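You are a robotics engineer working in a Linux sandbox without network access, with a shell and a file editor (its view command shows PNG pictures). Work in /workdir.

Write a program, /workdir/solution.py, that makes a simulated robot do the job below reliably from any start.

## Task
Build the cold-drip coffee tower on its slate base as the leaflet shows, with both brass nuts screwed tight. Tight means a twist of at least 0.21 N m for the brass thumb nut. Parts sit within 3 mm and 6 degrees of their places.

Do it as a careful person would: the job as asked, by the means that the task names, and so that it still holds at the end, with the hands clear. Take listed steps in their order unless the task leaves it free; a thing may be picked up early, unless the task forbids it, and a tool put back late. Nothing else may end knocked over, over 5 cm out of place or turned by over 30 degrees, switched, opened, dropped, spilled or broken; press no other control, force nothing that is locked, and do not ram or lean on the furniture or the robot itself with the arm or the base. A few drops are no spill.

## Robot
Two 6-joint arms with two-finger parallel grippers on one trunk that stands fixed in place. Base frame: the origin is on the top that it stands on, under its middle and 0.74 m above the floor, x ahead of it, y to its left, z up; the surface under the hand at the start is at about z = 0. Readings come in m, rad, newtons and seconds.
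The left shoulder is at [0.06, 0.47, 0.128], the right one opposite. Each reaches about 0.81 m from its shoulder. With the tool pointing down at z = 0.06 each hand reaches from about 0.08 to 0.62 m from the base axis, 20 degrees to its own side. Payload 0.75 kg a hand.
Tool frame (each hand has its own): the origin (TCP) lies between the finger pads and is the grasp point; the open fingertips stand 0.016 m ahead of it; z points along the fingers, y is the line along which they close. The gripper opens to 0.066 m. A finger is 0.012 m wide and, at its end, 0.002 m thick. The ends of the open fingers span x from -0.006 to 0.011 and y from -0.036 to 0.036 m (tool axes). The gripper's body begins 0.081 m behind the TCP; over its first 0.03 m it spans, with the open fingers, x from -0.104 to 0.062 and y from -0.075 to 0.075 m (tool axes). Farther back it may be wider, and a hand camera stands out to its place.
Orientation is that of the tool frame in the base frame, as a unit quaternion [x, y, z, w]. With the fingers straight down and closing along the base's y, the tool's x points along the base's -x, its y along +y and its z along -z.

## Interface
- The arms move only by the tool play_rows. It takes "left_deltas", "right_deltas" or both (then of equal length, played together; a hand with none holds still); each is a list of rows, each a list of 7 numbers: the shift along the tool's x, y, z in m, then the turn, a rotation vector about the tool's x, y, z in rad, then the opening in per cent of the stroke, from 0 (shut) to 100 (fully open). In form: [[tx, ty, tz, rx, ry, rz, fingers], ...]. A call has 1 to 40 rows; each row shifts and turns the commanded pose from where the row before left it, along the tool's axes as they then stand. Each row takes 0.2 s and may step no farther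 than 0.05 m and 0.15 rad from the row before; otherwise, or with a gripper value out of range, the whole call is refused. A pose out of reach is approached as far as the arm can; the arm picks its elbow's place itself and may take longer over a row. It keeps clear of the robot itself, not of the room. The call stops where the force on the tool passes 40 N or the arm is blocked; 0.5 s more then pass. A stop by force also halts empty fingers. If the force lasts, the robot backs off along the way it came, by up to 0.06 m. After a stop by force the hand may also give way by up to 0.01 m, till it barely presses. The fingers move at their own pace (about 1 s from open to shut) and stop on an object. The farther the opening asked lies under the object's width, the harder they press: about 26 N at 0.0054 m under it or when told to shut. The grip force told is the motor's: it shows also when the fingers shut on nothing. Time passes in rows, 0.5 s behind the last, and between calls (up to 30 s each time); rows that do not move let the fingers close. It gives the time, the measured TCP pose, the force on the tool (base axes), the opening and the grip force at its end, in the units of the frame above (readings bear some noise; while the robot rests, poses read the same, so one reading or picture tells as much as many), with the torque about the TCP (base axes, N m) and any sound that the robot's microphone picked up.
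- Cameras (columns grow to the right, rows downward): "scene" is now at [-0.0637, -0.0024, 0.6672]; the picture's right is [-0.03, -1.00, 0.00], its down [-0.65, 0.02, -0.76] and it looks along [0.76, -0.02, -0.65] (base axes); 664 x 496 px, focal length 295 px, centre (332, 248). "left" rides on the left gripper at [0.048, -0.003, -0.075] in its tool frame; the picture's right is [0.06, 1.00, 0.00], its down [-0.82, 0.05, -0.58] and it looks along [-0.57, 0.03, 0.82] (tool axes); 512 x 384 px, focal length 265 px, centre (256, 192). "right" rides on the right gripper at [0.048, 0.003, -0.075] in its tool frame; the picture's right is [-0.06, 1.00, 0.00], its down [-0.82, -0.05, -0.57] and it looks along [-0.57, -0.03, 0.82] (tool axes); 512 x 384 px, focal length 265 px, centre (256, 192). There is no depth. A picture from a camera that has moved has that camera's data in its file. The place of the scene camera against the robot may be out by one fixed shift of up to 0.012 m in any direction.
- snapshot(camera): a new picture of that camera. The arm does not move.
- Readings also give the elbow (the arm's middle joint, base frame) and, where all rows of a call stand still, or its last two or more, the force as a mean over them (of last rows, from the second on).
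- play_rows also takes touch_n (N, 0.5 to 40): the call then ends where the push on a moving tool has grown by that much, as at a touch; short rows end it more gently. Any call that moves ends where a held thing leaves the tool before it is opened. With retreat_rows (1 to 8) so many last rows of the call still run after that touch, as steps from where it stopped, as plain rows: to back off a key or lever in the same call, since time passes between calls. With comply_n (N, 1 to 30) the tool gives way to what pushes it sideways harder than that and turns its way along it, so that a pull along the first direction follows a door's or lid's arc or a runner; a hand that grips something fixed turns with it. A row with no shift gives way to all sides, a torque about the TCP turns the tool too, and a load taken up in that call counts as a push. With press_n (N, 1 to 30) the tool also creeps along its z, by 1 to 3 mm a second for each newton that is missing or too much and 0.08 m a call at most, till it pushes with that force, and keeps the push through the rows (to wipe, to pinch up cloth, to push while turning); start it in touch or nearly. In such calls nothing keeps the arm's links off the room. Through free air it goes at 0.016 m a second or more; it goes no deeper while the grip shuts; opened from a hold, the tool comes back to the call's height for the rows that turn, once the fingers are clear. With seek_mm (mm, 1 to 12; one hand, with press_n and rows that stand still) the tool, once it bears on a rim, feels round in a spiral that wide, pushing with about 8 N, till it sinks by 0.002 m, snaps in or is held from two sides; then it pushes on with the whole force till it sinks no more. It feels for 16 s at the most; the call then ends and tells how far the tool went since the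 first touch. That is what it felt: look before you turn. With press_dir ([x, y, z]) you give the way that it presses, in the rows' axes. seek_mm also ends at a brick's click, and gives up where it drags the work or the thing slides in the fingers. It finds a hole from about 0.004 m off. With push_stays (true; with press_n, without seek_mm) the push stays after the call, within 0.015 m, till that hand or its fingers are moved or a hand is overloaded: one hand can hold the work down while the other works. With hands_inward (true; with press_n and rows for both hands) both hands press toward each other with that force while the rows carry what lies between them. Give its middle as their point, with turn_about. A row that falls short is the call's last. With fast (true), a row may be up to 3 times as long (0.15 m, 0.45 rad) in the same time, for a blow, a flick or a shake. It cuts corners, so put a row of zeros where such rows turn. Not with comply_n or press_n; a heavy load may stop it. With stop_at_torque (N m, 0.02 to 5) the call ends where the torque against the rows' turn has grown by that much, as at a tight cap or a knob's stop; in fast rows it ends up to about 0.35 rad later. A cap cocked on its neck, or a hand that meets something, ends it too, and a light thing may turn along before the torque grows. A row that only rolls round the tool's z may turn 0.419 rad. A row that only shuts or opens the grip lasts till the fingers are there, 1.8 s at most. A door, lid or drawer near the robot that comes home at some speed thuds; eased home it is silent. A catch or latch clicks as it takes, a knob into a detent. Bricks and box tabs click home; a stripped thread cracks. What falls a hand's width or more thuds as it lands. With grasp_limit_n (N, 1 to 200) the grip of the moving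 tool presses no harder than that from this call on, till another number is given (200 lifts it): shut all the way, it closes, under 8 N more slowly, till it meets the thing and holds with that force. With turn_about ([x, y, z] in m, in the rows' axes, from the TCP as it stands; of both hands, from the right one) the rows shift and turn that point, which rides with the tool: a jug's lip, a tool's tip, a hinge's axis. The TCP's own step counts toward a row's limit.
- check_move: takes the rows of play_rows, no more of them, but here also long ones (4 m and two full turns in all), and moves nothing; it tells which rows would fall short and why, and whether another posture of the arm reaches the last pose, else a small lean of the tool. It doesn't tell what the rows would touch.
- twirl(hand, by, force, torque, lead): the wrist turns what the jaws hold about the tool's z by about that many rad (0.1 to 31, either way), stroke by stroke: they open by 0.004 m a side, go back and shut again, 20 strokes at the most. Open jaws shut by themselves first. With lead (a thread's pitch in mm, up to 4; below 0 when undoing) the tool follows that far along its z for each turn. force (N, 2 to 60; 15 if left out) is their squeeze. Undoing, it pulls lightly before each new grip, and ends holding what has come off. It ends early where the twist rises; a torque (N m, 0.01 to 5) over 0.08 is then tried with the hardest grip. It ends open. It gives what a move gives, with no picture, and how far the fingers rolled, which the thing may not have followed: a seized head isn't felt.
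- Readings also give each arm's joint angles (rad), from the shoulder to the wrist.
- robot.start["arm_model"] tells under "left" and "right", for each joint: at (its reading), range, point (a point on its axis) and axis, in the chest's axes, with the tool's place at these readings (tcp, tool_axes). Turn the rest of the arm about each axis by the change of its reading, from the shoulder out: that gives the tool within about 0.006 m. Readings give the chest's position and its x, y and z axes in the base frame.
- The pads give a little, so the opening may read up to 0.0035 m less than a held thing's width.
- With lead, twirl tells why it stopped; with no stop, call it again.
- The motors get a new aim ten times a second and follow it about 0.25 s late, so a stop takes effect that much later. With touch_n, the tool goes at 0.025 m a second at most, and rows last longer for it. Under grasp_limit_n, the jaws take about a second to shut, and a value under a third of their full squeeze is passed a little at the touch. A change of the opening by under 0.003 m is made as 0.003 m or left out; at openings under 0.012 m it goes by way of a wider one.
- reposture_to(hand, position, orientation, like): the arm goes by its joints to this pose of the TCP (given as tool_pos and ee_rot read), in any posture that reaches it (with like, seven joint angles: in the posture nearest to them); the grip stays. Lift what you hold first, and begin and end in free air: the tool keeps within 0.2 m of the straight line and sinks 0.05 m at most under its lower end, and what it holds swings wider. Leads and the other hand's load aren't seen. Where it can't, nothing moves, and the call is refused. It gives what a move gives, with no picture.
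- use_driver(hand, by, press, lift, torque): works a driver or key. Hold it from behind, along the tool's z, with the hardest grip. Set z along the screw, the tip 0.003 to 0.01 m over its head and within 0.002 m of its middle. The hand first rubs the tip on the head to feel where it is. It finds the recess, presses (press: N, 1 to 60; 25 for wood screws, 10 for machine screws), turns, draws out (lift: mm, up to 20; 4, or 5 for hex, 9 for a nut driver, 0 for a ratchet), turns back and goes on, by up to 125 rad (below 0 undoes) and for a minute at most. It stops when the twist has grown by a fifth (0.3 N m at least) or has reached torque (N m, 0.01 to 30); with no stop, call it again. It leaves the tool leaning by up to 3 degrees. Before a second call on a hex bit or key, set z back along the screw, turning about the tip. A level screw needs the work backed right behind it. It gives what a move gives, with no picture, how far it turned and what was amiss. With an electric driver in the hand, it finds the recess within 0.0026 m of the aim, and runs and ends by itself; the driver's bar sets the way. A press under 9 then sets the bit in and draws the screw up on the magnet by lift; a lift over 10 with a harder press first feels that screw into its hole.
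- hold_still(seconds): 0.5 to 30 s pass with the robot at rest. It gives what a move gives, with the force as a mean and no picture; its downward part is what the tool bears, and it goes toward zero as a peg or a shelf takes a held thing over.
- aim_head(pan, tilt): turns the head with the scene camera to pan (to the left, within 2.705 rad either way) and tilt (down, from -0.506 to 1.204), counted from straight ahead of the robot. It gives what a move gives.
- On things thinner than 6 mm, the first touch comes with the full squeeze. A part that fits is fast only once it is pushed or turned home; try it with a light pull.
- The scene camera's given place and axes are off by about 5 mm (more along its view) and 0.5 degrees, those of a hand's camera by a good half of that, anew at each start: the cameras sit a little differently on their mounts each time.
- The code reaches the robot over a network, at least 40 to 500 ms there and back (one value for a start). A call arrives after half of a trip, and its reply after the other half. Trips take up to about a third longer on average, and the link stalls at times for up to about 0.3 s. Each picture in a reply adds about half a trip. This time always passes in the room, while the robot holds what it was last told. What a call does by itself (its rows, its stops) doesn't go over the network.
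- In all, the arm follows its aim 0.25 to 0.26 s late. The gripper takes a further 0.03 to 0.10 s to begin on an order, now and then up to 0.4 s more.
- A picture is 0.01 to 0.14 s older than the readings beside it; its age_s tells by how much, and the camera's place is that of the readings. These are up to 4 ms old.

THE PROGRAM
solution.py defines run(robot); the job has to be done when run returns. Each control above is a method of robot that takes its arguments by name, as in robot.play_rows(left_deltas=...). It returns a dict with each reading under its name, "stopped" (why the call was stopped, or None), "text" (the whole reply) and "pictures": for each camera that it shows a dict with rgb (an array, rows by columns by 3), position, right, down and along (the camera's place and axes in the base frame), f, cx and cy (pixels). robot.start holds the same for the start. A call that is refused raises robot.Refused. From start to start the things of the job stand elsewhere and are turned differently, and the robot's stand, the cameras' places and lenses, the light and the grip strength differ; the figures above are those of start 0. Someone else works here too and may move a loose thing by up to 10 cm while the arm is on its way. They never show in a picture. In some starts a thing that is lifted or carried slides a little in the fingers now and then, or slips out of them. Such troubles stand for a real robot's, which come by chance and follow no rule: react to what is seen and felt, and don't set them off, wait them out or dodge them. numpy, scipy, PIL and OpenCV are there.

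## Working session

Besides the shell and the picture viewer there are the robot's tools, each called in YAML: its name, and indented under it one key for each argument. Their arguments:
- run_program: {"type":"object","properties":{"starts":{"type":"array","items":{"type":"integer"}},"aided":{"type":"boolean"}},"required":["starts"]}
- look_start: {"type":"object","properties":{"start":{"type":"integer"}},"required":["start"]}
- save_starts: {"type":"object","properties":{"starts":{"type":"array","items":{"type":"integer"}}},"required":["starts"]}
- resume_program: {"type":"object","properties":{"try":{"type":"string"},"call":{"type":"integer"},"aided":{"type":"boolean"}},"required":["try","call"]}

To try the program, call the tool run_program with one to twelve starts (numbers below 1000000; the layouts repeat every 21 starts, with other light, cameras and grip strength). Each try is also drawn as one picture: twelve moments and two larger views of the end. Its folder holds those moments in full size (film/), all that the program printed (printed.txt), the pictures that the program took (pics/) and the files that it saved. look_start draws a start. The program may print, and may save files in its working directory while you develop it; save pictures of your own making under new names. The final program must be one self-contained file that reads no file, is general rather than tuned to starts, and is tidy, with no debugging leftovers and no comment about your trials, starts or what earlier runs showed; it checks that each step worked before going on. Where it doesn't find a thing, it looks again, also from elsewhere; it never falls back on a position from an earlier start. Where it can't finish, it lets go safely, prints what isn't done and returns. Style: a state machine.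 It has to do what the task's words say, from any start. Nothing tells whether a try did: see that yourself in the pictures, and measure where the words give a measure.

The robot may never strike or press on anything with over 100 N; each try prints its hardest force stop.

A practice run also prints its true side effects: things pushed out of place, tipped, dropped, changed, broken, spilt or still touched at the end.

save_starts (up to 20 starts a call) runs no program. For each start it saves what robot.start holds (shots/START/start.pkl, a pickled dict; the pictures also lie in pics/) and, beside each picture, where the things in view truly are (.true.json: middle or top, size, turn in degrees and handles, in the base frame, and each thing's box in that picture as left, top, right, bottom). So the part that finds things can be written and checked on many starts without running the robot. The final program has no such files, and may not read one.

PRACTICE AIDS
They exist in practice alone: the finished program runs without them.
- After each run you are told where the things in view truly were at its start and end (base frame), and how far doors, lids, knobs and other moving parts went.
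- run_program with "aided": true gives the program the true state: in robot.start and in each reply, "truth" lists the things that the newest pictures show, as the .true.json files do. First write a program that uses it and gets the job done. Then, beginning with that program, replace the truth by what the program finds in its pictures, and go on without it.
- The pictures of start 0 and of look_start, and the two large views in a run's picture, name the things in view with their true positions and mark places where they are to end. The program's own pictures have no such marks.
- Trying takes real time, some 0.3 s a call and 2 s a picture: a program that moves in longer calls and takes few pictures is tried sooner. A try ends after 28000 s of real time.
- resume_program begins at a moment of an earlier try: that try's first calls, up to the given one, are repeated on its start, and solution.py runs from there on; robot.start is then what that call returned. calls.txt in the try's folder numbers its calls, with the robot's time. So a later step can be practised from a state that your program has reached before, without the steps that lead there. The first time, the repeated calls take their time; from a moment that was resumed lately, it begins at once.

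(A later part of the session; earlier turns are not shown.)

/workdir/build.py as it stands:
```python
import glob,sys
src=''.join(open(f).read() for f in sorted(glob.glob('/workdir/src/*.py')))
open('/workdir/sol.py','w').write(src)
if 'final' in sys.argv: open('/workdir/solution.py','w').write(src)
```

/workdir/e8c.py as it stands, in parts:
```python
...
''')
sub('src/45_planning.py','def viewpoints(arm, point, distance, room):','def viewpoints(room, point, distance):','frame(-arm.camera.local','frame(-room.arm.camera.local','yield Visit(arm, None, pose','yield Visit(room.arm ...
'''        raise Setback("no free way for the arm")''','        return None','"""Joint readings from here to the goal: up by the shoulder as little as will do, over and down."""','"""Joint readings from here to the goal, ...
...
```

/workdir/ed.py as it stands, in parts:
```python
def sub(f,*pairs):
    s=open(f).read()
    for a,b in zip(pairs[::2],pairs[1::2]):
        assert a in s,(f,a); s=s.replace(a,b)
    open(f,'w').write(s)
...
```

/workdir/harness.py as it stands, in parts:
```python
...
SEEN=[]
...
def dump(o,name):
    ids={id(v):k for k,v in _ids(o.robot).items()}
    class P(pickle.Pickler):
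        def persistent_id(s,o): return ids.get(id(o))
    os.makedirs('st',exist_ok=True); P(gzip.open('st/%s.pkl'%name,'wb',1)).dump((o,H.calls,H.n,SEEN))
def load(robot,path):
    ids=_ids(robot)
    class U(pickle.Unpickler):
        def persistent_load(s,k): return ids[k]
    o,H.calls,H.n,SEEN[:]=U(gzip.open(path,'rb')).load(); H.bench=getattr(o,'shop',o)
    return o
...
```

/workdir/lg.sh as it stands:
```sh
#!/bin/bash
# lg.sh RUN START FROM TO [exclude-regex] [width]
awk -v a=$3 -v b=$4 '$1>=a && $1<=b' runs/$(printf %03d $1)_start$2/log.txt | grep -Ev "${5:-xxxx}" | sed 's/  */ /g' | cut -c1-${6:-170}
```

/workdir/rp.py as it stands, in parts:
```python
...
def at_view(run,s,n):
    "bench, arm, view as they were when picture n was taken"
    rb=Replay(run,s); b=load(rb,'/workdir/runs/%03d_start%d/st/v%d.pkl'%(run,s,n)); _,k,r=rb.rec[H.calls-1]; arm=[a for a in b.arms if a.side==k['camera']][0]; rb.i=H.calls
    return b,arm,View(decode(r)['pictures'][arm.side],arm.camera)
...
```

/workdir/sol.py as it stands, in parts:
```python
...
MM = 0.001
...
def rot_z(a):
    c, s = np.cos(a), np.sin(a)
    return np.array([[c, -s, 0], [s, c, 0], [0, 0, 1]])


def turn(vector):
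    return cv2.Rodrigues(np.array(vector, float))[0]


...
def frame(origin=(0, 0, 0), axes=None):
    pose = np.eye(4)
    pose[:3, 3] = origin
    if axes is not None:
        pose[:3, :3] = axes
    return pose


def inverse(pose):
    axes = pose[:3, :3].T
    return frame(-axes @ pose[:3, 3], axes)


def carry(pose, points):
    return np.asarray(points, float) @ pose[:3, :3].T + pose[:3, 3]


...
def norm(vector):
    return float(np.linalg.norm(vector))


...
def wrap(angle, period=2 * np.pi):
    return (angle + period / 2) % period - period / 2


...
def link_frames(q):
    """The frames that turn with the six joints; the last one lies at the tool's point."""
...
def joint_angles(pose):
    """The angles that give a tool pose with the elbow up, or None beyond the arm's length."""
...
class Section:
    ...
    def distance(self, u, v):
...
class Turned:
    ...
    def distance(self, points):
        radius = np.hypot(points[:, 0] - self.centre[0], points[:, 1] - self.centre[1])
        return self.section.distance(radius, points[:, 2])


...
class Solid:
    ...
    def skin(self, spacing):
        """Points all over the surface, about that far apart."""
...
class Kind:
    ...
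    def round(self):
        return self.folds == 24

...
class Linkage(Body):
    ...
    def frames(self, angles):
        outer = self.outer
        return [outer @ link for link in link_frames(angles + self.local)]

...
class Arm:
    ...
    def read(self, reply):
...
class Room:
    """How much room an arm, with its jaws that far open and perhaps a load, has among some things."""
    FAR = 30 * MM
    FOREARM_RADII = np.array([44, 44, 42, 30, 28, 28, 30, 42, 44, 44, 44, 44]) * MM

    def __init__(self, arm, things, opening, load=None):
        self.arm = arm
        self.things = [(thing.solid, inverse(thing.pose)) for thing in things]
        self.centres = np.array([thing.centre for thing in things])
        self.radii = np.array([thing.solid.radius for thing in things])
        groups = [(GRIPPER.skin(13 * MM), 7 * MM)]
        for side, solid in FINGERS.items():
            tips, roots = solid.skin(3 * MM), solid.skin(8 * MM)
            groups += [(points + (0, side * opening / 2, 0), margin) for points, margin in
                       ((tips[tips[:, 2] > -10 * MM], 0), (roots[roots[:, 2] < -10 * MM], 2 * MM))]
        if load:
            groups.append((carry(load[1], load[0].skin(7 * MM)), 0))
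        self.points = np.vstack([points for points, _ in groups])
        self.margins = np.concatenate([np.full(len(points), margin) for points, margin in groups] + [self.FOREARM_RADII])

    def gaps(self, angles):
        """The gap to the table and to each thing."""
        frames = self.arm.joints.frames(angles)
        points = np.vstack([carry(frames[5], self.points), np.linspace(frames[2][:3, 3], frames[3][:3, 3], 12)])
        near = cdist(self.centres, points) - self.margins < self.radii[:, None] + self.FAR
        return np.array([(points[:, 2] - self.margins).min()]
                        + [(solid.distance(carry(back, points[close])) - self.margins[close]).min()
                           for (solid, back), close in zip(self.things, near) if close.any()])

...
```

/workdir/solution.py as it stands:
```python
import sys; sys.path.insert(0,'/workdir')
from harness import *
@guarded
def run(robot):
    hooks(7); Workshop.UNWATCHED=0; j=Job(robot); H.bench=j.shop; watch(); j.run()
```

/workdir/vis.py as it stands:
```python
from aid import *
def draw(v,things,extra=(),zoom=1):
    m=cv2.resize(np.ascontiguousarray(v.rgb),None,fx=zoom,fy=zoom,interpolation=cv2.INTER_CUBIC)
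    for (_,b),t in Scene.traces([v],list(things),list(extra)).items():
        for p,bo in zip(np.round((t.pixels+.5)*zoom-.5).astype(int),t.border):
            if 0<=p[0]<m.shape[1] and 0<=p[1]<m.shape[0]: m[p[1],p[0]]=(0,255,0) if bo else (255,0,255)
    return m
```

```bash
cd /workdir && export OMP_NUM_THREADS=1; cp -r src /tmp/src_ctx9; cat ed.py; python3 - <<'E'
from ed import *
sub('45_planning',
"    FOREARM_RADII = np.array([44, 44, 42, 30, 28, 28, 30, 42, 44, 44, 44, 44]) * MM\n",
"    ARM_RADII = np.array([56, 56, 56, 56, 44, 44, 42, 30, 28, 28, 30, 42, 44, 44, 44, 44]) * MM\n",
"[self.FOREARM_RADII]","[self.ARM_RADII]",
"""        points = np.vstack([carry(frames[5], self.points), np.linspace(frames[2][:3, 3], frames[3][:3, 3], 12)])
""","""        shoulder, elbow, wrist = (link[:3, 3] for link in frames[1:4])
        points = np.vstack([carry(frames[5], self.points), np.linspace(shoulder, elbow, 10)[5:9], np.linspace(elbow, wrist, 12)])
""")
E
python3 build.py; (python3 mock.py "[1,6,7]" > /tmp/m1.txt &  python3 mock.py "[10,14]" > /tmp/m2.txt; wait); cat /tmp/m1.txt /tmp/m2.txt
```

```text
def sub(f,*pairs):
    s=open(f).read()
    for a,b in zip(pairs[::2],pairs[1::2]):
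        assert a in s,(f,a); s=s.replace(a,b)
    open(f,'w').write(s)
def between(f,a,b,new):
    s=open(f).read(); i=s.index(a); j=s.index(b,i+1) if b else len(s); open(f,'w').write(s[:i]+new+s[j:])
1 pos:r6.8 pos:r5.2 car:l4.9 fun:r8.1 wid:r4.4 bea:l5.0 sie:l3.4 spr:l2.7 nar:r3.7 nut:l2.3 (l90) nut:l3.3 (r138) dri:l2.8 glo:l1.8 sto:l2.8 <The tower is built.> base [ 0.45 -0.  ] 30 sim 1527s cpu 29s
6 pos:r6.9 pos:r5.7 car:l3.7 fun:l6.3 wid:r3.1 bea:l3.7 sie:l2.6 spr:l2.5 nar:r4.2 nut:l2.3 (l126) nut:l5.3 (r114) dri:l2.5 glo:l1.8 sto:l3.2 <The tower is built.> base [0.46 0.02] 84 sim 1507s cpu 24s
7 pos:r4.4 pos:r4.5 car:l4.2 fun:r6.9 wid:r3.4 bea:l4.8 sie:l3.0 spr:l2.7 nar:r3.2 nut:l3.2 (l84) nut>REST:l6.6 nut:l2.2 (r138) dri:l2.6 glo:l1.7 sto:l2.8 <The tower is built.> base [ 0.43 -0.  ] 9 sim 1563s cpu 36s
10 pos:r6.0 pos:r5.9 car:l4.1 fun:l7.1 wid:r5.8 bea:l3.5 sie:l2.8 spr:l2.7 nar:r4.9 nut:l2.3 (l108) nut:l6.5 (r108) dri:l5.2 glo:l2.2 sto:l3.4 <The tower is built.> base [0.5 0. ] 76 sim 1530s cpu 21s
14 pos:r5.9 pos:r4.6 car:l4.6 fun:l6.1 wid:r3.4 bea:l5.4 sie:l3.2 spr:l2.7 nar:r3.3 nut:l2.6 (l72) nut:l3.0 (r140) dri:l7.5 glo:l2.0 sto:l3.0 <The tower is built.> base [ 0.45 -0.03] 26 sim 1570s cpu 22sTraceback (most recent call last):
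  File "<stdin>", line 2, in <module>
  File "/workdir/ed.py", line 2, in sub
    s=open(f).read()
      ~~~~^^^
FileNotFoundError: [Errno 2] No such file or directory: '45_planning'
```

```bash
cd /workdir && export OMP_NUM_THREADS=1; cat > ed.py <<'E'
import glob
def path(f): return glob.glob('/workdir/src/%s*'%f)[0] if f[0].isdigit() else f
def sub(f,*pairs):
    f=path(f); s=open(f).read()
    for a,b in zip(pairs[::2],pairs[1::2]):
        assert a in s,(f,a); s=s.replace(a,b)
    open(f,'w').write(s)
def between(f,a,b,new):
    f=path(f); s=open(f).read(); i=s.index(a); j=s.index(b,i+1) if b else len(s); open(f,'w').write(s[:i]+new+s[j:])
E
python3 - <<'E'
from ed import *
sub('45',
"    FOREARM_RADII = np.array([44, 44, 42, 30, 28, 28, 30, 42, 44, 44, 44, 44]) * MM\n",
"    ARM_RADII = np.array([56, 56, 56, 56, 44, 44, 42, 30, 28, 28, 30, 42, 44, 44, 44, 44]) * MM\n",
"[self.FOREARM_RADII]","[self.ARM_RADII]",
"""        points = np.vstack([carry(frames[5], self.points), np.linspace(frames[2][:3, 3], frames[3][:3, 3], 12)])
""","""        shoulder, elbow, wrist = (link[:3, 3] for link in frames[1:4])
        points = np.vstack([carry(frames[5], self.points), np.linspace(shoulder, elbow, 10)[5:9], np.linspace(elbow, wrist, 12)])
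""")
E
python3 build.py; (python3 mock.py "[1,6,7]" > /tmp/m1.txt &  python3 mock.py "[10,14]" > /tmp/m2.txt; wait); cat /tmp/m1.txt /tmp/m2.txt
```

```text
1 pos:r6.8 pos:r5.2 car:l4.9 fun:r8.1 wid:r4.4 bea:l5.0 sie:l3.4 spr:l2.7 nar:r3.7 nut:l2.3 (l90) nut:l3.3 (r138) dri:l2.8 glo:l1.8 sto:l2.8 <The tower is built.> base [ 0.45 -0.  ] 30 sim 1520s cpu 29s
6 wid>REST:r12.2 pos>REST:r14.1 <PLAN: there is no way to bring the post> <PLAN: there is no way to bring the post> <PLAN: there is no way to bring the post> <PLAN: there is no way to bring the post> <PLAN: there is no way to bring the post> <PLAN: there is no way to bring the post> <PLAN: there is no way to bring the post> <PLAN: there is no way to bring the post> <PLAN: there is no way to bring the post> <PLAN: there is no way to bring the post> <PLAN: there is no way to bring the post> <PLAN: there is no way to bring the post> <PLAN: there is no way to bring the post> <Not done: the post is not in place; the post is not in place; the cara> base [0.46 0.02] 84 sim 141s cpu 37s
7 pos:r4.4 pos:r4.5 car:l4.2 fun:r6.9 wid:r3.4 bea:l4.8 sie:l3.0 spr:l2.8 nar:r3.2 nut:l4.6 (l78) nut>REST:l6.6 nut:l2.2 (r138) dri:l2.6 glo:l1.7 sto:l2.8 <The tower is built.> base [ 0.43 -0.  ] 9 sim 1557s cpu 35s
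10 pos:r6.0 pos:r5.9 car:l4.1 fun:l7.1 wid:r5.8 bea:l3.5 sie:l2.8 spr:l2.7 nar:r4.9 nut:l2.3 (l108) nut:l6.5 (r102) dri:l5.2 glo:l2.2 sto:l3.4 <The tower is built.> base [0.5 0. ] 76 sim 1571s cpu 21s
14 pos:r5.9 pos:r4.6 car:l4.6 fun:l6.1 wid:r3.4 bea:l5.4 sie:l3.2 spr:l2.7 nar:r3.3 nut:l2.6 (l72) nut:l3.0 (r140) dri:l7.5 glo:l2.0 sto:l3.0 <The tower is built.> base [ 0.45 -0.03] 26 sim 1560s cpu 22s
```

```bash
cd /workdir && ./lg.sh 34 28 815 840 "grasp|sup [0-9.]* len [0-9]*$" 160; echo; ./lg.sh 34 29 925 975 "nudge|sup [0-9.]* len [0-9]*$" 170
```

```text
 815 nudge miss [-0.1 -0.3 -0.2 -0.2 0.1 -0.3] z 231.3 F [-2.3 -7.4 -3.4] lead [ 1.5 7.2 -5.7 -1.2 1.5 -0.2]
 816 grip 0.0 -> 27.0 force 22.6
 817 stroke 17 True Tz 0.36 w 26.7 F [ -2.9 -10.1 -0.2] z 239.9
 819 grip 39.8 -> 39.7 force 0.1
 821 nudge miss [-1.5 0.7 1.8 -0.1 -0.3 -0.4] z 229.2 F [7.7 5.6 0.7] lead [ 3.9 -9.2 -4.3 -2. 3.6 5.5]
 822 nudge miss [-1.1 1. 1.8 0. -0.4 -0.4] z 229.2 F [ 0.8 1.1 -2.5] lead [ 4. -9.4 -6.5 -2.8 1.7 5.4]
 823 nudge miss [-1. 0.8 -0.3 -0.1 -0.3 -0.4] z 231.4 F [ 0. 0.1 -2.8] lead [ 3.9 -9.6 -1.6 -3.1 -1.4 3.4]
 824 nudge miss [-0.1 0.6 -4.4 -0.1 -0.2 -0.6] z 235.4 F [ 0.9 -0.2 -1.1] lead [ 3.2 -8.9 9.4 -4.5 -7.1 -3. ]
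 825 nudge miss [ 1.3 -1. -2. 0.2 -0.2 -0.5] z 233.0 F [2.7 2.1 1.6] lead [ 0.1 6.1 7.1 -3.6 -3.1 -3.1]
 826 grip 0.0 -> 26.4 force 23.3
 827 ! play_rows ['stopped in row 15 (right hand): the held thing left the tool; the commanded pose is now the measured one']
 827 PRINT SCREW: the right arm fell short: stopped in row 15 (right hand): the held thing left the tool; the commanded pose is now the measured one
 827 ===== RECOVER nut pic 129 t 2493 cpu 233
 829 grip 52.2 -> 52.3 force 0.1
 830 grip 0.0 -> 0.0 force 18.3
 831 ===== PLAN nut pic 129 t 2500 cpu 233
 831 ===== SCREW nut pic 129 t 2500 cpu 233
 833 TRUTH MOVED brass thumb nut ([0.381, -0.034, 0.229], 0) -> [0.378, -0.034, 0.226] 0
 833 TRUTH MOVED steel coffee sieve ([0.446, -0.041, 0.141], 0) -> [0.442, -0.038, 0.141] 0
 833 TRUTH MOVED wide tower shelf ([0.445, -0.041, 0.132], 0) -> [0.442, -0.038, 0.132] 0
 833 TRUTH MOVED glass brewing beaker ([0.446, -0.042, 0.128], 0) -> [0.442, -0.038, 0.128] 0
 833 TRUTH MOVED slate tower base ([0.445, -0.041, 0.013], 0) -> [0.443, -0.037, 0.013] 0
 833 TRUTH MOVED china funnel ([0.444, -0.041, 0.083], 0) -> [0.442, -0.037, 0.083] 0
 833 TRUTH MOVED narrow tower shelf ([0.446, -0.041, 0.212], 0) -> [0.442, -0.037, 0.212] 0
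 833 TRUTH MOVED amber glass carafe ([0.445, -0.041, 0.052], 0) -> [0.442, -0.037, 0.052] 0
 833 TRUTH MOVED cherry post ([0.51, -0.047, 0.119], 0) -> [0.507, -0.041, 0.119] 0
 833 TRUTH MOVED brass thumb nut ([0.51, -0.047, 0.229], 0) -> [0.507, -0.041, 0.226] 0
 833 audit 130 nut 0.51
 833 fit 130 sup 0.73 len 237 | 0.73 nut tilt 1.1 err [ 0.9 -1.4 -0.4] ttilt 0
 835 fit 131 sup 0.69 len 309 | 0.69 nut tilt 1.4 err [ 1.3 -1.9 -0.1] ttilt 0
 837 nudge miss [ 0.1 -0.5 2.4 0.3 -0.4 0.1] z 248.9 F [ 3.4 2.2 -2.2] lead [-2.1 -8.5 -5.6 1.6 2.9 -1.3]
 838 nudge miss [-0.2 -0.5 1.1 0.3 -0.3 0.2] z 250.2 F [-2.1 -0.7 -4.1] lead [-2. -8.2 -3.7 2.1 3. -3.9]
 840 nudge miss [ 0.7 0. -4.6 -0.1 0.3 -0.3] z 246.5 F [-0.5 -1.3 -3.3] lead [ 1.1 -3. 1.7 -1.2 0.7 -1.3]

 925 LOWER miss [-0.5 -0.9 -0.1 0.9 -0.9 0.5] z 172.4 F [0. 1.5 3.4] lead [-1.5 6. 11.2 0.2 -2.6 -0.6]
 926 LOWER miss [-0.7 -1.1 -0.5 1.1 -1.1 0.3] z 162.9 F [0.9 1.4 3. ] lead [-0.6 4.7 16.5 -3.1 -7.7 7.3]
 927 LOWER miss [-0.6 -1.4 0.5 1. -1.2 0.5] z 152.4 F [0. 1.4 2. ] lead [-0.6 3.2 15.5 -2. -5.5 1.1]
 928 LOWER miss [ 0.6 0.9 0.4 1.1 -1.2 0.6] z 142.5 F [0.4 2.3 3.1] lead [-0.5 8.7 5.8 -1.9 -6. -0.6]
 929 LOWER miss [-0.4 0.7 3.1 1. -1. 0.3] z 129.7 F [1.8 3.2 2.3] lead [-1.5 4.4 9.3 1.6 -6.5 -1.5]
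 930 LOWER miss [-0.4 -0.6 -1.9 0.8 -0.7 0.2] z 128.6 F [5.4 9.1 0.7] lead [ 2. -11.1 13.5 -4.7 -7.8 8.9]
 931 LOWER miss [-2.2 -2. -6. 0.4 0. -0.3] z 127.7 F [2.9 3.8 9.9] lead [-1.2 11.7 18.7 5.2 -5. 9. ]
 933 grip 46.2 -> 46.2 force 0.1
 935 TRUTH MOVED wide tower shelf ([0.472, -0.037, 0.242], 0) -> [0.471, -0.037, 0.132] 0
 935 fit 189 sup 0.74 len 2811 | 0.90 base tilt 0.0 err [ 0.9 -0. 0.2] ttilt 0
 935 fit 189 sup 0.82 len 624 | 0.82 wide shelf tilt 0.4 err [-0. 0.3 -0. ] ttilt 0
 935 ===== PLAN wide shelf pic 189 t 2265 cpu 240
 935 ACCEPT wide shelf tilt 0.4 err [-0. 0.3 -0. ] ttilt 0 miss [0.1 0.4 0.2] true miss [1. 0. 0.2]
 935 PRINT The wide shelf is in place.
 935 ===== PLAN beaker pic 189 t 2265 cpu 240
 935 ===== TAKE beaker pic 189 t 2265 cpu 241
 935 WAY beaker tilt 0.8 err [-0.2 0.3 -0.1] ttilt 0 left 3.6 1.4 b-113 l 49 r1 q3 2.34 q4 -0.68 q5 1.28 Seat
 939 audit 190 beaker 0.68
 939 fit 190 sup 0.75 len 695 | 0.75 beaker tilt 0.6 err [-0.4 1. 0.9] ttilt 0
 941 fit 191 sup 0.77 len 861 | 0.77 beaker tilt 0.6 err [-0.4 0.9 0.7] ttilt 0
 944 grip 0.0 -> 55.3 force 24.0
 945 ! play_rows ['stopped in row 9 (left hand): the held thing left the tool; the commanded pose is now the measured one']
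 945 PRINT TAKE: the beaker has slipped out of the hand
 945 ===== RECOVER beaker pic 191 t 2295 cpu 241
 946 grip 0.0 -> 0.0 force 17.8
 946 LOSE beaker tilt 0.3 err [ 0.7 2.3 46.7] ttilt 0
 948 grip 56.2 -> 56.2 force 0.1
 948 ===== SEARCH beaker pic 191 t 2299 cpu 241
 950 TRUTH MOVED glass brewing beaker ([0.282, 0.37, 0.023], 0) -> [0.142, 0.342, 0.027] 79
 950 fit 192 sup 0.72 len 2017 | 0.84 base tilt 0.0 err [ 0.5 -0.2 0.2] ttilt 0
 954 near 0.03 beaker tilt 34.4 err [152. 42.5 85.7] ttilt 79
 955 found 0.50 beaker tilt 78.0 err [-1.2 -0.4 0.8] ttilt 79 4
 959 fit 197 sup 0.76 len 369 | 0.77 base tilt 0.0 err [ 0.5 -0.2 0.2] ttilt 0
 959 examined 0.57 beaker tilt 78.4 err [-0.7 -0. 0. ] ttilt 79
 959 ===== PLAN beaker pic 197 t 2342 cpu 253
 959 ===== TAKE beaker pic 197 t 2342 cpu 253
 959 WAY beaker tilt 78.4 err [-0.7 -0. 0. ] ttilt 79 left 4.9 2.6 b 46 l 16 r0 q3 2.62 q4 0.30 q5 1.01 Seat
 962 audit 198 beaker 0.52
 962 fit 198 sup 0.62 len 703 | 0.62 beaker tilt 78.2 err [-0.6 -0.5 0.8] ttilt 79
 964 fit 199 sup 0.65 len 867 | 0.65 beaker tilt 78.2 err [-0.5 -0.5 0.9] ttilt 79
 968 grip 0.0 -> 56.2 force 23.1
 970 fit 200 sup 0.68 len 1001 | 0.68 beaker tilt 77.7 err [-0.1 -0.6 1.4] ttilt 78 grasp [ 0.6 0. 0.4 0.1 -0.5 -0.5]
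 970 fit 200 sup 0.68 len 1001 | 0.68 beaker tilt 77.7 err [-0.1 -0.6 1.4] ttilt 78 grasp [ 0.6 0. -1.6 0.1 -0.5 -0.4]
 970 fit 200 sup 0.68 len 1002 | 0.68 beaker tilt 77.7 err [-0.1 -0.6 1.4] ttilt 78 grasp [ 0. -0. -0. 0.1 -0. -0.2]
 970 ===== PUT beaker pic 200 t 2369 cpu 254
 970 PUTTING 2.0 b -72 l 62 r1 q3 1.43 q4 -1.24 q5 0.45
 973 fit 201 sup 0.70 len 987 | 0.70 beaker tilt 1.3 err [-0.2 0.3 -0. ] ttilt 1 grasp [ 0.5 -0. 0.3 -0.2 -0.6 -0.3]
 973 fit 201 sup 0.70 len 997 | 0.70 beaker tilt 1.4 err [-0.2 0.3 -0. ] ttilt 1 grasp [ 0. -0. -0.1 -0.1 -0.1 -0. ]
 973 fit 201 sup 0.70 len 997 | 0.70 beaker tilt 1.4 err [-0.2 0.3 -0. ] ttilt 1 grasp [-0. -0. -0. -0. 0. 0.]
 973 fit 201 sup 0.84 len 1717 | 0.85 base tilt 0.0 err [ 0.5 -0.2 0.2] ttilt 0
 973 audit 201
```

```bash
cd /workdir && export OMP_NUM_THREADS=1; cat > u2.py <<'E'
from rp import *
for run,s in [(34,x) for x in (23,25,27,28,29,43,45,56,60)]+[(31,x) for x in (21,22,24,26,31,33,35,39)]:
    b,arm,view=at_view(run,s,min(int(f[1:-4]) for f in os.listdir('runs/%03d_start%d/st'%(run,s)) if f[0]=='v' and int(f[1:-4])>16))
    st,rec=pickle.load(open('runs/%03d_start%d/rec.pkl'%(run,s),'rb'))
    leaf=[t for t in b.things if t.kind.name=='leaflet'][0]
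    pts=carry(leaf.pose,leaf.solid.skin(4*MM)); pts=pts[pts[:,2]>.2]
    for arm in b.arms:
        R=[]
        for i,(_,k,r) in enumerate(rec):
            if arm.side+'_deltas' not in k: continue
            arm.read(r); fr=arm.joints.frames(arm.angles)
            loc=carry(inverse(fr[1]),pts)
            d=cdist(np.linspace((0,0,0),UPPER_ARM,10)[5:9],loc).min(0); R.append((d.min()*1e3,i+1,loc[d.argmin()]*1e3,'leant' in r['text']))
        R.sort(key=lambda x:x[0])
        if R[0][0]<66: print(run,s,arm.side,'%.0f'%R[0][0],*R[0][1:])
E
python3 u2.py
```

```text
34 23 right 25 223 [ 29.   24.6 165.2] False
34 27 right 56 98 [ 78.6  49.3 263.7] False
34 28 left 54 216 [ 44.5 -50.9 250.2] False
34 29 left 65 86 [ 82.4 -57.4 261.4] False
34 60 right 32 745 [ 77.1   4.6 224.1] False
31 26 left 63 225 [ 86.2 -48.3 233.2] False
31 33 left 53 162 [ 96.4 -16.6 228.4] False
31 35 left 38 503 [ 67.7 -34.6 263. ] False
31 39 right 3 239 [ 45.3   2.6 232.7] False
```

```bash
cd /workdir && grep -H 'MOVED coffee' runs/03*/log.txt | cut -c1-170; cat > u3.py <<'E'
from rp import *
for run,s,c in [(34,23,223),(34,60,745),(31,35,503),(31,39,239)]:
    b,arm,view=at_view(run,s,min(int(f[1:-4]) for f in os.listdir('runs/%03d_start%d/st'%(run,s)) if f[0]=='v' and int(f[1:-4])>16))
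    leaf=[t for t in b.things if t.kind.name=='leaflet'][0]
    st,rec=pickle.load(open('runs/%03d_start%d/rec.pkl'%(run,s),'rb'))
    print(run,s,leaf.centre*1e3,leaf.yaw/DEG,[(t['centre'],t['size'],t['yaw']) for t in SEEN if 'leaf' in t['name']],rec[c-1][2]['right_elbow'],rec[c-1][2]['right_joint angles'])
E
python3 u3.py
```

```text
runs/031_start21/log.txt:  95   TRUTH MOVED coffee tower leaflet ([0.197, -0.036, 0.133], 0) -> [0.174, -0.04, 0.133] 0
runs/031_start21/log.txt: 193   TRUTH MOVED coffee tower leaflet ([0.174, -0.04, 0.133], 0) -> [0.141, -0.048, 0.133] 0
runs/034_start28/log.txt: 219   TRUTH MOVED coffee tower leaflet ([0.223, 0.055, 0.133], 0) -> [0.217, 0.056, 0.133] 0
34 23 [ 170.4 -146.8  132.5] 75.06466272499577 [([0.157, -0.136, 0.133], [0.42, 0.193, 0.265], 75.0)] [0.167, -0.2142, 0.2561] [1.175, 0.941, 0.0, 0.84, -1.211, 1.794, -1.272]
34 60 [201.7 -84.4 132.5] 93.32975492689881 [([0.197, -0.091, 0.133], [0.42, 0.193, 0.265], 93.0)] [0.1811, -0.2809, 0.336] [1.002, 0.625, 0.0, 0.883, -0.915, 1.225, 1.229]
31 35 [176.6  32.4 132.5] 89.93134693925907 [([0.193, 0.029, 0.133], [0.42, 0.193, 0.265], 90.0)] [0.089, -0.497, 0.431] [-0.744, -0.068, 0.0, 1.365, 0.143, 1.862, -0.056]
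31 39 [ 191.5 -103.2  132.5] 93.03719784237566 [([0.197, -0.091, 0.133], [0.42, 0.193, 0.265], 93.0)] [0.1939, -0.256, 0.3012] [1.011, 0.775, 0.0, 1.185, 0.967, 0.342, 1.997]
```

```bash
cd /workdir && cat runs/031_start21/printed.txt | tail -20 | cut -c1-400; ./lg.sh 31 21 30 200 "nudge|grasp|sup [0-9.]* len [0-9]*$|LOWER|shove|audit" 170 | head -90
```

```text
109 HAUL: the left arm fell short: stopped in row 6 (left hand): the arm was blocked (hand on something 
442 PUT: the nut has shifted in the hand
1012 The tower is built.
 33 examined 0.61 spreader tilt 0.6 err [ 0.2 -1. -1. ] ttilt 1
 33 ===== SITE post pic 14 t 148 cpu 80
 33 ===== HAUL post pic 14 t 148 cpu 133
 33 LEG right [423.5 -7.1] [364.8 -43.1] base [477.2 -43.6] -34
 38 fit 15 sup 0.91 len 1050 | 0.91 base tilt 0.0 err [-0.3 0.7 0.2] ttilt 0
 40 TRUTH MOVED slate tower base ([0.469, -0.029, 0.013], 0) -> [0.531, -0.046, 0.013] 0
 40 fit 16 sup 0.06 len 1155 | 0.06 base tilt 0.0 err [-62.3 17.7 0.2] ttilt 0
 45 LOSE base tilt 0.0 err [-62.3 17.7 0.2] ttilt 0
 50 ===== SEARCH post pic 16 t 223 cpu 134
 53 sweep base 0.81
 55 fit 18 sup 0.83 len 2741 | 0.90 base tilt 0.0 err [-0.1 -0.2 0.2] ttilt 0
 58 fit 19 sup 0.84 len 2625 | 0.83 base tilt 0.0 err [-0.2 -0.3 0.2] ttilt 0
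 58 ===== SITE post pic 19 t 260 cpu 136
 58 ===== HAUL post pic 19 t 260 cpu 145
 58 LEG left [484. -27.] [365.6 -40.7] base [538.9 -61.8] -32
 60 fit 20 sup 0.88 len 1042 | 0.88 base tilt 0.0 err [ 0.3 -1. 0.2] ttilt 0
 62 fit 21 sup 0.91 len 1074 | 0.91 base tilt 0.0 err [ 0.2 -1. 0.2] ttilt 0
 66 LOSE base tilt 0.0 err [ 0.2 -1. 0.2] ttilt 0
 85 ===== SEARCH post pic 21 t 327 cpu 146
 88 TRUTH MOVED slate tower base ([0.531, -0.046, 0.013], 0) -> [0.445, -0.034, 0.013] 0
 88 sweep base 0.84
 90 fit 23 sup 0.85 len 3281 | 0.92 base tilt 0.0 err [-0.4 -0.4 0.2] ttilt 0
 93 fit 24 sup 0.85 len 2758 | 0.89 base tilt 0.0 err [-0.4 -0.5 0.2] ttilt 0
 93 ===== SITE post pic 24 t 361 cpu 148
 93 ===== HAUL post pic 24 t 361 cpu 157
 93 LEG left [391.5 -27.5] [365.8 -39.9] base [452.9 -48.9] -19
 95 TRUTH MOVED coffee tower leaflet ([0.197, -0.036, 0.133], 0) -> [0.174, -0.04, 0.133] 0
 95 fit 25 sup 0.90 len 1186 | 0.90 base tilt 0.0 err [-0.2 -1.3 0.2] ttilt 0
 97 fit 26 sup 0.92 len 986 | 0.92 base tilt 0.0 err [-0.3 -1.3 0.2] ttilt 0
 100 LOSE base tilt 0.0 err [-0.3 -1.3 0.2] ttilt 0
 109 ! play_rows ['stops so far: 1', 'stopped in row 6 (left hand): the arm was blocked (hand on something outside); the commanded pose is now the measured one']
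 109 PRINT HAUL: the left arm fell short: stopped in row 6 (left hand): the arm was blocked (hand on something outside); the commanded pose is now the measured one
 109 ===== RECOVER post pic 26 t 405 cpu 158
 110 ! play_rows ['stops so far: 1']
 110 grip 0.0 -> 0.0 force 22.9
 111 ! play_rows ['stops so far: 1']
 112 ! play_rows ['stops so far: 1']
 112 grip 76.0 -> 66.0 force 0.1
 112 ===== SEARCH post pic 26 t 409 cpu 158
 113 ! play_rows ['stops so far: 1']
 114 ! play_rows ['stops so far: 1']
 115 TRUTH MOVED slate tower base ([0.445, -0.034, 0.013], 0) -> [0.44, -0.032, 0.013] 0
 115 sweep base 0.85
 116 ! play_rows ['stops so far: 1']
 117 fit 28 sup 0.84 len 3226 | 0.92 base tilt 0.0 err [-0.6 -0.6 0.2] ttilt 0
 118 ! play_rows ['stops so far: 1']
 119 ! play_rows ['stops so far: 1']
 120 fit 29 sup 0.85 len 2753 | 0.89 base tilt 0.0 err [-0.5 -0.7 0.2] ttilt 0
 120 ===== SITE post pic 29 t 444 cpu 160
 120 ===== HAUL post pic 29 t 444 cpu 170
 120 LEG left [386.3 -25.9] [365.8 -39.6] base [447.8 -47. ] -19
 121 ! play_rows ['stops so far: 1']
 122 fit 30 sup 0.90 len 1185 | 0.90 base tilt 0.0 err [-0.4 -1.3 0.2] ttilt 0
 123 ! play_rows ['stops so far: 1']
 124 fit 31 sup 0.92 len 989 | 0.92 base tilt 0.0 err [-0.5 -1.3 0.2] ttilt 0
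 125 ! play_rows ['stops so far: 1']
 126 ! play_rows ['stops so far: 1']
 127 ! play_rows ['stops so far: 1']
 127 LOSE base tilt 0.0 err [-0.5 -1.3 0.2] ttilt 0
 128 ! play_rows ['stops so far: 1']
 129 ! play_rows ['stops so far: 1']
 130 ! play_rows ['stops so far: 1']
 131 ! play_rows ['stops so far: 1']
 132 ! play_rows ['stops so far: 1']
 133 ! play_rows ['stops so far: 1']
 134 ! play_rows ['stops so far: 1']
 135 ! play_rows ['stops so far: 1']
 136 ! play_rows ['stops so far: 1']
 137 ! play_rows ['stops so far: 1']
 138 ! play_rows ['stops so far: 1']
 139 ! play_rows ['stops so far: 1']
 140 ! play_rows ['stops so far: 1']
 141 ! play_rows ['stops so far: 1']
 142 ! play_rows ['stops so far: 1']
 143 ! play_rows ['stops so far: 1']
 144 ! play_rows ['stops so far: 1']
 145 ! play_rows ['stops so far: 1']
 146 ! play_rows ['stops so far: 1']
 147 ! play_rows ['stops so far: 1']
 148 ! play_rows ['stops so far: 1']
 148 ===== SEARCH post pic 31 t 514 cpu 170
 149 ! play_rows ['stops so far: 1']
 150 ! play_rows ['stops so far: 1']
 151 TRUTH MOVED slate tower base ([0.44, -0.032, 0.013], 0) -> [0.409, -0.043, 0.013] 0
 151 sweep base 0.85
 152 ! play_rows ['stops so far: 1']
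 153 fit 33 sup 0.85 len 3393 | 0.92 base tilt 0.0 err [0.2 0. 0.2] ttilt 0
 154 ! play_rows ['stops so far: 1']
 155 ! play_rows ['stops so far: 1']
 156 fit 34 sup 0.86 len 3103 | 0.89 base tilt 0.0 err [ 0.2 -0.1 0.2] ttilt 0
```

```bash
cd /workdir && export OMP_NUM_THREADS=1; cat > u4.py <<'E'
from rp import *
def sweep(run,s,lo=0,hi=9999):
    st,rec=pickle.load(open('runs/%03d_start%d/rec.pkl'%(run,s),'rb'))
    last=st; lp=None
    def leaf(r):
        t=r.get('truth') or []; t=t['things'] if isinstance(t,dict) else t
        for x in t:
            if 'leaflet' in x['name'] and 'centre' in x: return frame(np.r_[x['centre'][:2],0],rot_z((90+wrap((x['yaw']-90)*DEG,np.pi)/DEG)*DEG))
    lp=leaf(st)
    for i,(n,k,r) in enumerate(rec):
        if r.get('pictures') and leaf(r) is not None: lp=leaf(r)
        if n=='play_rows':
            side='left' if 'left_deltas' in k else 'right'
            if lo<=i+1<=hi:
              q=np.delete(last[side+'_joint angles'],2)*JOINT_SIGNS[side]; p=link_frames(q)[-1]
              for j,row in enumerate(k[side+'_deltas']):
                p=p@frame(row[:3],turn(row[3:6]))
                if norm(row[:3])<.002 and j<len(k[side+'_deltas'])-1: continue
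                q=joint_angles(p)
                if q is not None: yield i+1,j,side,[frame(SHOULDERS[side])@f for f in link_frames(q)],lp,r
            last=r
if __name__=='__main__':
  G=GRIPPER.skin(10*MM); out={}
  for i,j,side,fr,lp,r in sweep(*map(int,sys.argv[1:])):
    d=lambda p:LEAFLET.distance(carry(inverse(lp),p))
    g=d(carry(fr[5],G)).min(); f=d(np.linspace(fr[2][:3,3],fr[3][:3,3],12)); u=d(carry(fr[1],np.linspace((0,0,.1),(0,0,.3),5)))
    o=out.setdefault((i,side),[9,f,u]); o[0]=min(o[0],g); o[1]=np.minimum(o[1],f); o[2]=np.minimum(o[2],u)
  for k,o in out.items():
    if o[0]<.02 or o[1].min()<.06 or o[2].min()<.06: print(k,'%.0f'%(o[0]*1e3),(o[1]*1e3).astype(int),(o[2]*1e3).astype(int))
E
python3 u4.py 31 21 1 200; sed -n 1,200p src/20_solids* | grep -n "def distance" -A12 | head -70
```

```text
(79, 'left') 17 [126 108  90  72  69  75  81  86  92  98 103 109] [245 225 205 185 165]
(80, 'left') 15 [125 107  89  71  66  72  77  83  88  94  99 104] [245 225 205 185 165]
(81, 'left') 11 [124 106  88  70  63  68  74  79  84  89  94  99] [245 225 205 185 165]
(82, 'left') 6 [124 106  87  69  60  64  69  74  79  84  89  94] [245 225 205 185 165]
(83, 'left') -2 [124 105  86  67  54  59  64  68  73  78  82  87] [245 225 206 186 166]
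(84, 'left') -29 [113  94  75  56  40  43  46  49  52  55  58  61] [242 221 199 178 156]
(85, 'left') -18 [119  99  80  61  44  48  52  56  59  63  67  71] [244 224 203 183 162]
(86, 'left') 13 [141 121 100  80  60  68  75  82  89  96 103 110] [252 235 219 202 185]
(135, 'left') 20 [131 113  96  81  85  89  94  98 102 107 111 115] [253 233 213 192 172]
(137, 'left') 13 [130 111  92  76  80  84  88  93  97 101 105 110] [252 232 212 191 171]
(138, 'left') 15 [130 111  93  77  81  86  90  95  99 104 108 113] [252 232 212 192 171]
(139, 'left') 17 [129 110  91  78  83  88  92  97 102 106 111 116] [252 232 211 191 171]
(140, 'left') 15 [126 108  89  79  84  89  94  98 103 108 112 117] [251 230 210 189 168]
(141, 'left') 14 [126 108  90  81  85  90  95  99 104 109 113 118] [251 230 209 188 167]
(142, 'left') 15 [127 108  90  83  87  92  97 102 107 112 116 121] [251 230 209 188 167]
(143, 'left') 15 [126 108  90  84  89  94  99 103 108 113 118 123] [251 230 209 188 166]
(144, 'left') 18 [128 110  91  85  91  96 101 106 111 116 122 127] [251 230 209 189 168]
(147, 'left') -9 [118  98  78  67  71  76  80  84  89  93  98 102] [249 227 205 184 162]
(148, 'left') -44 [108  86  64  43  45  48  51  54  57  60  63  66] [247 224 201 178 155]
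(149, 'left') -17 [132 108  85  61  58  64  70  76  82  87  93  99] [256 237 219 200 182]
19:    def distance(self, u, v):
20-        cu, cv = np.clip(u, self.low[0], self.high[0]), np.clip(v, self.low[1], self.high[1])
21-        cols = ((cu - self.low[0]) / self.CELL + 0.5).astype(int)
22-        rows = ((cv - self.low[1]) / self.CELL + 0.5).astype(int)
23-        near = self.grid[rows, cols]
24-        beyond = np.hypot(u - cu, v - cv)
25-        return np.where(beyond > 0, np.hypot(near, beyond + self.MARGIN / 2), near)
26-
27-
28-def edge_samples(starts, ends, normals_a, normals_b, spacing=3 * MM):
29-    """Rows of [point, direction, one face's normal, the other's, length] along straight edges."""
30-    lengths = np.linalg.norm(ends - starts, axis=1)
31-    counts = np.where(lengths > 1e-6, np.ceil(lengths / spacing), 0).astype(int)
--
73:    def distance(self, points):
74-        radius = np.hypot(points[:, 0] - self.centre[0], points[:, 1] - self.centre[1])
75-        return self.section.distance(radius, points[:, 2])
76-
77-
78-class Slab:
79-    """An anticlockwise outline drawn out between two heights (mm)."""
80-
81-    def __init__(self, outline, bottom, top):
82-        outline = np.array(outline, float) * MM
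83-        self.middle, self.half = (top + bottom) / 2 * MM, (top - bottom) / 2 * MM
84-        self.section = Section(outline)
85-        self.rings = np.array([at_height(outline, bottom * MM), at_height(outline, top * MM)])
--
88:    def distance(self, points):
89-        across = self.section.distance(points[:, 0], points[:, 1])
90-        along = np.abs(points[:, 2] - self.middle) - self.half
91-        return np.hypot(np.maximum(across, 0), np.maximum(along, 0)) + np.minimum(np.maximum(across, along), 0)
92-
93-
94-class Block:
95-    """The convex hull of some corners (mm). Of its edges only the given lines are fitted."""
96-
97-    def __init__(self, corners, lines=()):
98-        corners = np.array(corners, float) * MM
99-        self.planes = np.unique(ConvexHull(corners).equations.round(5), axis=0)
100-        self.rings = corners[None]
--
104:    def distance(self, points):
105-        return (points @ self.planes[:, :3].T + self.planes[:, 3]).max(1)
106-
107-
108-def box(low, high):
109-    return Block([(x, y, z) for x in (low[0], high[0]) for y in (low[1], high[1]) for z in (low[2], high[2])])
110-
111-
112-class Solid:
113-    """Pieces put together, less the holes cut into them."""
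114-    CREASE = np.cos(42 * DEG)
115-
116-    def __init__(self, pieces, holes=(), halo=0.5 * MM):
--
132:    def distance(self, points):
133-        near = np.min([piece.distance(points) for piece in self.pieces], axis=0)
134-        for hole in self.holes:
135-            near = np.maximum(near, -hole.distance(points))
136-        return near
137-
138-    def standing(self, spot, axes):
139-        """Its pose with these axes, its middle over a spot and its lowest point on the table."""
140-        middle = axes @ self.centre
141-        return frame((spot[0] - middle[0], spot[1] - middle[1], -(self.corners @ axes[2]).min()), axes)
142-
143-    @cached_property
144-    def hull(self):
```

```bash
cd /workdir && export OMP_NUM_THREADS=1; cat > u5.py <<'E'
from u4 import *
G=GRIPPER.skin(12*MM); S=LEAFLET.skin(4*MM); S=S[S[:,2]>.215]
FR=np.array([44, 44, 42, 30, 28, 28, 30, 42, 44, 44, 44, 44])*MM
U=[];F=[]
for run,s in eval(sys.argv[1]):
  m={}
  for i,j,side,fr,lp,r in sweep(run,s):
    d=lambda p:LEAFLET.distance(carry(inverse(lp),p))
    f=d(np.linspace(fr[2][:3,3],fr[3][:3,3],12))-FR
    g=d(carry(fr[5],G)).min() if d(carry(fr[5],np.array([[0,0,-.1]])))[0]<.17 else 1
    for n,v in (('hand',g),('fore',f.min())):
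        if v<m.get(n,(9,))[0]: m[n]=(round(v,3),side,i,int(f.argmin()))
    if d(fr[2][None,:3,3])[0]<.16 and 'leant' not in r['text']:
        p=carry(inverse(fr[1])@lp,S); U.append(p[(np.abs(p[:,1])<.08)&(np.abs(p[:,0]-.03)<.08)])
    if f.min()<.02:
        p=carry(inverse(fr[2])@lp,S); F.append(p[(np.abs(p[:,1])<.08)&(np.abs(p[:,0])<.08)])
  print(run,s,m,flush=True)
pickle.dump((np.vstack(U),np.vstack(F)),open(sys.argv[2],'wb'))
E
(python3 u5.py "[(34,x) for x in (23,25,27,29,43,45,56,60)]" /tmp/ua.pkl > /tmp/m1.txt & python3 u5.py "[(31,x) for x in (22,24,26,31,33,35,39)]" /tmp/ub.pkl > /tmp/m2.txt; wait); cat /tmp/m1.txt /tmp/m2.txt | sed 's/np.float64//g'; python3 - <<'E'
import pickle,numpy as np
A=[pickle.load(open(f,'rb')) for f in ('/tmp/ua.pkl','/tmp/ub.pkl')]
U=np.vstack([a[0] for a in A])*1e3
xs=range(-30,111,10); print('   ',*['%3d'%x for x in xs])
for z in range(340,90,-15):
    print(z,*['%3s'%(('%d'%np.abs(U[m,1]).min()) if m.any() else '.') for x in xs for m in [(np.abs(U[:,0]-x)<5)&(np.abs(U[:,2]-z)<7.5)]])
E
```

```text
34 23 {'hand': ((0.016), 'right', 436, 11), 'fore': ((-0.003), 'left', 722, 7)}
34 25 {'hand': ((0.012), 'left', 158, 1), 'fore': ((0.002), 'left', 484, 1)}
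34 27 {'hand': ((0.018), 'left', 238, 11), 'fore': ((0.001), 'right', 416, 1)}
34 29 {'hand': ((0.009), 'left', 961, 11), 'fore': ((0.008), 'right', 1574, 1)}
34 43 {'hand': ((0.015), 'right', 169, 11), 'fore': ((0.002), 'right', 55, 1)}
34 45 {'hand': ((-0.003), 'left', 116, 8), 'fore': ((-0.004), 'right', 1046, 7)}
34 56 {'hand': ((0.013), 'left', 273, 0), 'fore': ((0.013), 'right', 574, 11)}
34 60 {'hand': ((0.008), 'left', 982, 7), 'fore': ((-0.004), 'right', 1198, 1)}
31 22 {'hand': ((0.006), 'right', 279, 10), 'fore': ((0.001), 'right', 92, 2)}
31 24 {'hand': ((0.017), 'left', 269, 11), 'fore': ((-0.004), 'right', 195, 2)}
31 26 {'hand': ((0.014), 'left', 299, 7), 'fore': ((0.011), 'right', 203, 1)}
31 31 {'hand': ((0.012), 'left', 222, 8), 'fore': ((0.01), 'right', 742, 2)}
31 33 {'hand': ((0.001), 'right', 237, 11), 'fore': ((0.001), 'left', 232, 1)}
31 35 {'hand': ((0.017), 'left', 190, 0), 'fore': ((0.01), 'left', 268, 0)}
31 39 {'hand': ((0.026), 'left', 277, 2), 'fore': ((0.002), 'right', 233, 0)}
    -30 -20 -10   0  10  20  30  40  50  60  70  80  90 100 110
340   .   .   .   .   .   .   .   .   .   .  78  74  71  68  66
325   .   .   .   .   .   .   .   .  79  76  72  69  65  61  59
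310   .   .   .   .   .   .   .   .  73  70  66  63  57  55  54
295   .   .   .   .   .  70  69  68  67  64  58  56  52  52  52
280   .   .   .   .   .  57  56  53  50  49  48  38  38  38  38
265   .   .   .   .  69  58  52  47  43  23  23  23  23  24  24
250   .   .   .  66  63  58  54  51   8   9   8   9  10   9  10
235   .   .  64  59  57  52  48   0   0   0   0   0   0   0   0
220   .  61  58  53  49  46  42  39   0   0   0   0   0   0   0
205  58  54  50  47  43  39  36  36  37  37  38   3   0   0   0
190  52  48  44  40  37  34  34  34  34  36  37  35  32  33  34
175  50  43  38  34  31  31  32  32  34  32  30  30  31  31  32
160   .  71  39  32  30  30  30  31  27  27  27  28  29  30  30
145   .   .   .  76  58  56  52  52  27  27  27  27  27  28  29
130   .   .   .   .   .   .   .   .  70  62  50  27  27  27  27
115   .   .   .   .   .   .   .   .   .   .   .  71  56  39  32
100   .   .   .   .   .   .   .   .   .   .   .   .  79  68  58
```

```bash
cd /workdir && export OMP_NUM_THREADS=1; python3 - <<'E'
from u4 import *
S=LEAFLET.skin(3*MM); S=S[S[:,2]>.215]
A=[pickle.load(open(f,'rb')) for f in ('/tmp/ua.pkl','/tmp/ub.pkl')]; U=np.vstack([a[0] for a in A])
C=np.array([(0,0,170),(0,0,210),(5,0,245),(10,0,275),(20,0,295),(59.5,0,300)])*MM
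print('free min',cdist(C,U).min(1)*1e3)
for i,j,side,fr,lp,r in sweep(34,28,200,212):
    if side=='left': last=(i,j,carry(inverse(fr[1])@lp,S))
    if j in(0,5,9) and i in(200,208,210,212): p=last[2]; d=cdist(C,p); print(i,j,d.min(1)*1e3,p[d[3].argmin()]*1e3)
E
```

```text
free min [32.3 44.8 34.  47.6 57.2 46.9]
208 0 [125.3 100.9  84.9  80.6  80.9  74.4] [ 54.7 -66.1 264. ]
208 9 [117.7  90.5  73.   68.8  72.   68.2] [ 27.7 -66.  266.5]
210 0 [116.9  89.4  71.8  67.7  70.9  67. ] [ 30.2 -63.9 265.8]
212 0 [112.7  83.8  65.5  61.5  65.3  69.5] [ 27.9 -58.1 265.3]
```

```bash
cd /workdir && export OMP_NUM_THREADS=1; python3 - <<'E'
from ed import *
sub('45',"[56, 56, 56, 56, 44,","[30, 35, 45, 58, 44,",
"""        shoulder, elbow, wrist = (link[:3, 3] for link in frames[1:4])
        points = np.vstack([carry(frames[5], self.points), np.linspace(shoulder, elbow, 10)[5:9], np.linspace(elbow, wrist, 12)])
""","""        points = np.vstack([carry(frames[5], self.points), carry(frames[1], np.linspace((0, 0, 0.17), (0.01, 0, 0.275), 4)),
                            np.linspace(frames[2][:3, 3], frames[3][:3, 3], 12)])
""")
E
python3 build.py; (python3 mock.py "[1,6,7,2,18]" > /tmp/m1.txt &  python3 mock.py "[10,14,0,3,4]" > /tmp/m2.txt; wait); cat /tmp/m1.txt /tmp/m2.txt
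```

```text
1 pos:r6.8 pos:r5.2 car:l4.9 fun:r8.1 wid:r4.4 bea:l5.0 sie:l3.4 spr:l2.7 nar:r3.7 nut:l2.3 (l90) nut:l3.3 (r138) dri:l2.8 glo:l1.8 sto:l2.8 <The tower is built.> base [ 0.45 -0.  ] 30 sim 1492s cpu 31s
6 pos:r6.9 pos:r5.7 car:l3.7 fun:l6.3 wid:r3.1 bea:l3.7 sie:l2.6 spr:l2.5 nar:r4.2 nut:l2.3 (l126) nut:l5.3 (r114) dri:l2.5 glo:l1.8 sto:l3.2 <The tower is built.> base [0.46 0.02] 84 sim 1507s cpu 25s
7 pos:r4.4 pos:r4.5 car:l4.2 fun:r6.9 wid:r3.4 bea:l4.8 sie:l3.0 spr:l2.7 nar:r3.2 nut:l3.2 (l84) nut>REST:l6.6 nut:l2.2 (r138) dri:l2.6 glo:l1.7 sto:l2.8 <The tower is built.> base [ 0.43 -0.  ] 9 sim 1582s cpu 37s
2 pos:r5.6 pos:r4.8 car:r5.9 fun:l6.2 wid:r5.4 bea:l5.1 sie:l4.5 spr:l3.2 nar:r3.3 nut:l4.6 (r114) nut:l4.8 (r140) dri:l4.0 glo:l2.3 sto:l4.6 <The tower is built.> base [ 0.41 -0.09] 32 sim 1542s cpu 22s
18 pos:r4.7 pos:r5.9 car:l4.4 fun:l5.6 wid:r4.3 bea:l3.4 sie:l3.0 spr:l2.9 nar:r3.7 nut:l2.1 (l96) nut>REST:l8.4 nut:l1.9 (l126) glo>REST:l2.4 dri:l4.3 glo:l1.5 sto:l2.9 <The tower is built.> base [0.41 0.  ] 11 sim 1587s cpu 36s
10 pos:r6.0 pos:r5.9 car:l4.1 fun:l7.1 wid:r5.8 bea:l3.5 sie:l2.8 spr:l2.7 nar:r4.9 nut:l2.3 (l108) nut:l6.5 (r108) dri:l5.2 glo:l2.2 sto:l3.4 <The tower is built.> base [0.5 0. ] 76 sim 1531s cpu 22s
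14 pos:r5.9 pos:r4.6 car:l4.6 fun:l6.1 wid:r3.4 bea:l5.4 sie:l3.2 spr:l2.7 nar:r3.3 nut:l2.6 (l72) nut:l3.0 (r140) dri:l7.5 glo:l2.0 sto:l3.0 <The tower is built.> base [ 0.45 -0.03] 26 sim 1563s cpu 23s
0 pos:r5.2 pos:r4.9 car:l4.5 fun:l6.3 wid:r3.6 bea:l5.2 sie:l3.5 spr:l2.9 nar:r3.4 nut:l2.4 (l90) nut:l2.1 (r138) dri:l2.5 glo:l1.8 sto:l2.4 <The tower is built.> base [0.43 0.  ] 15 sim 1491s cpu 24s
3 pos:r5.8 pos:r6.9 car:l4.6 fun:l5.3 wid:r5.5 bea:l5.2 sie:l2.4 spr:l2.8 nar:r5.1 nut:l3.2 (l78) nut:l5.7 (r138) dri:l2.6 glo:l5.5 sto:l2.8 <The tower is built.> base [ 0.43 -0.01] 9 sim 1522s cpu 24s
4 pos:r4.8 pos:r4.4 car:l4.7 fun:l6.1 wid:r2.7 bea:l4.9 sie:l2.5 spr:l2.7 nar:r2.9 nut:l2.7 (l84) nut:l2.4 (r140) dri>REST:l7.2 dri:l3.0 glo:l1.8 sto:l2.8 <The tower is built.> base [ 0.42 -0.01] 20 sim 1511s cpu 46s
```

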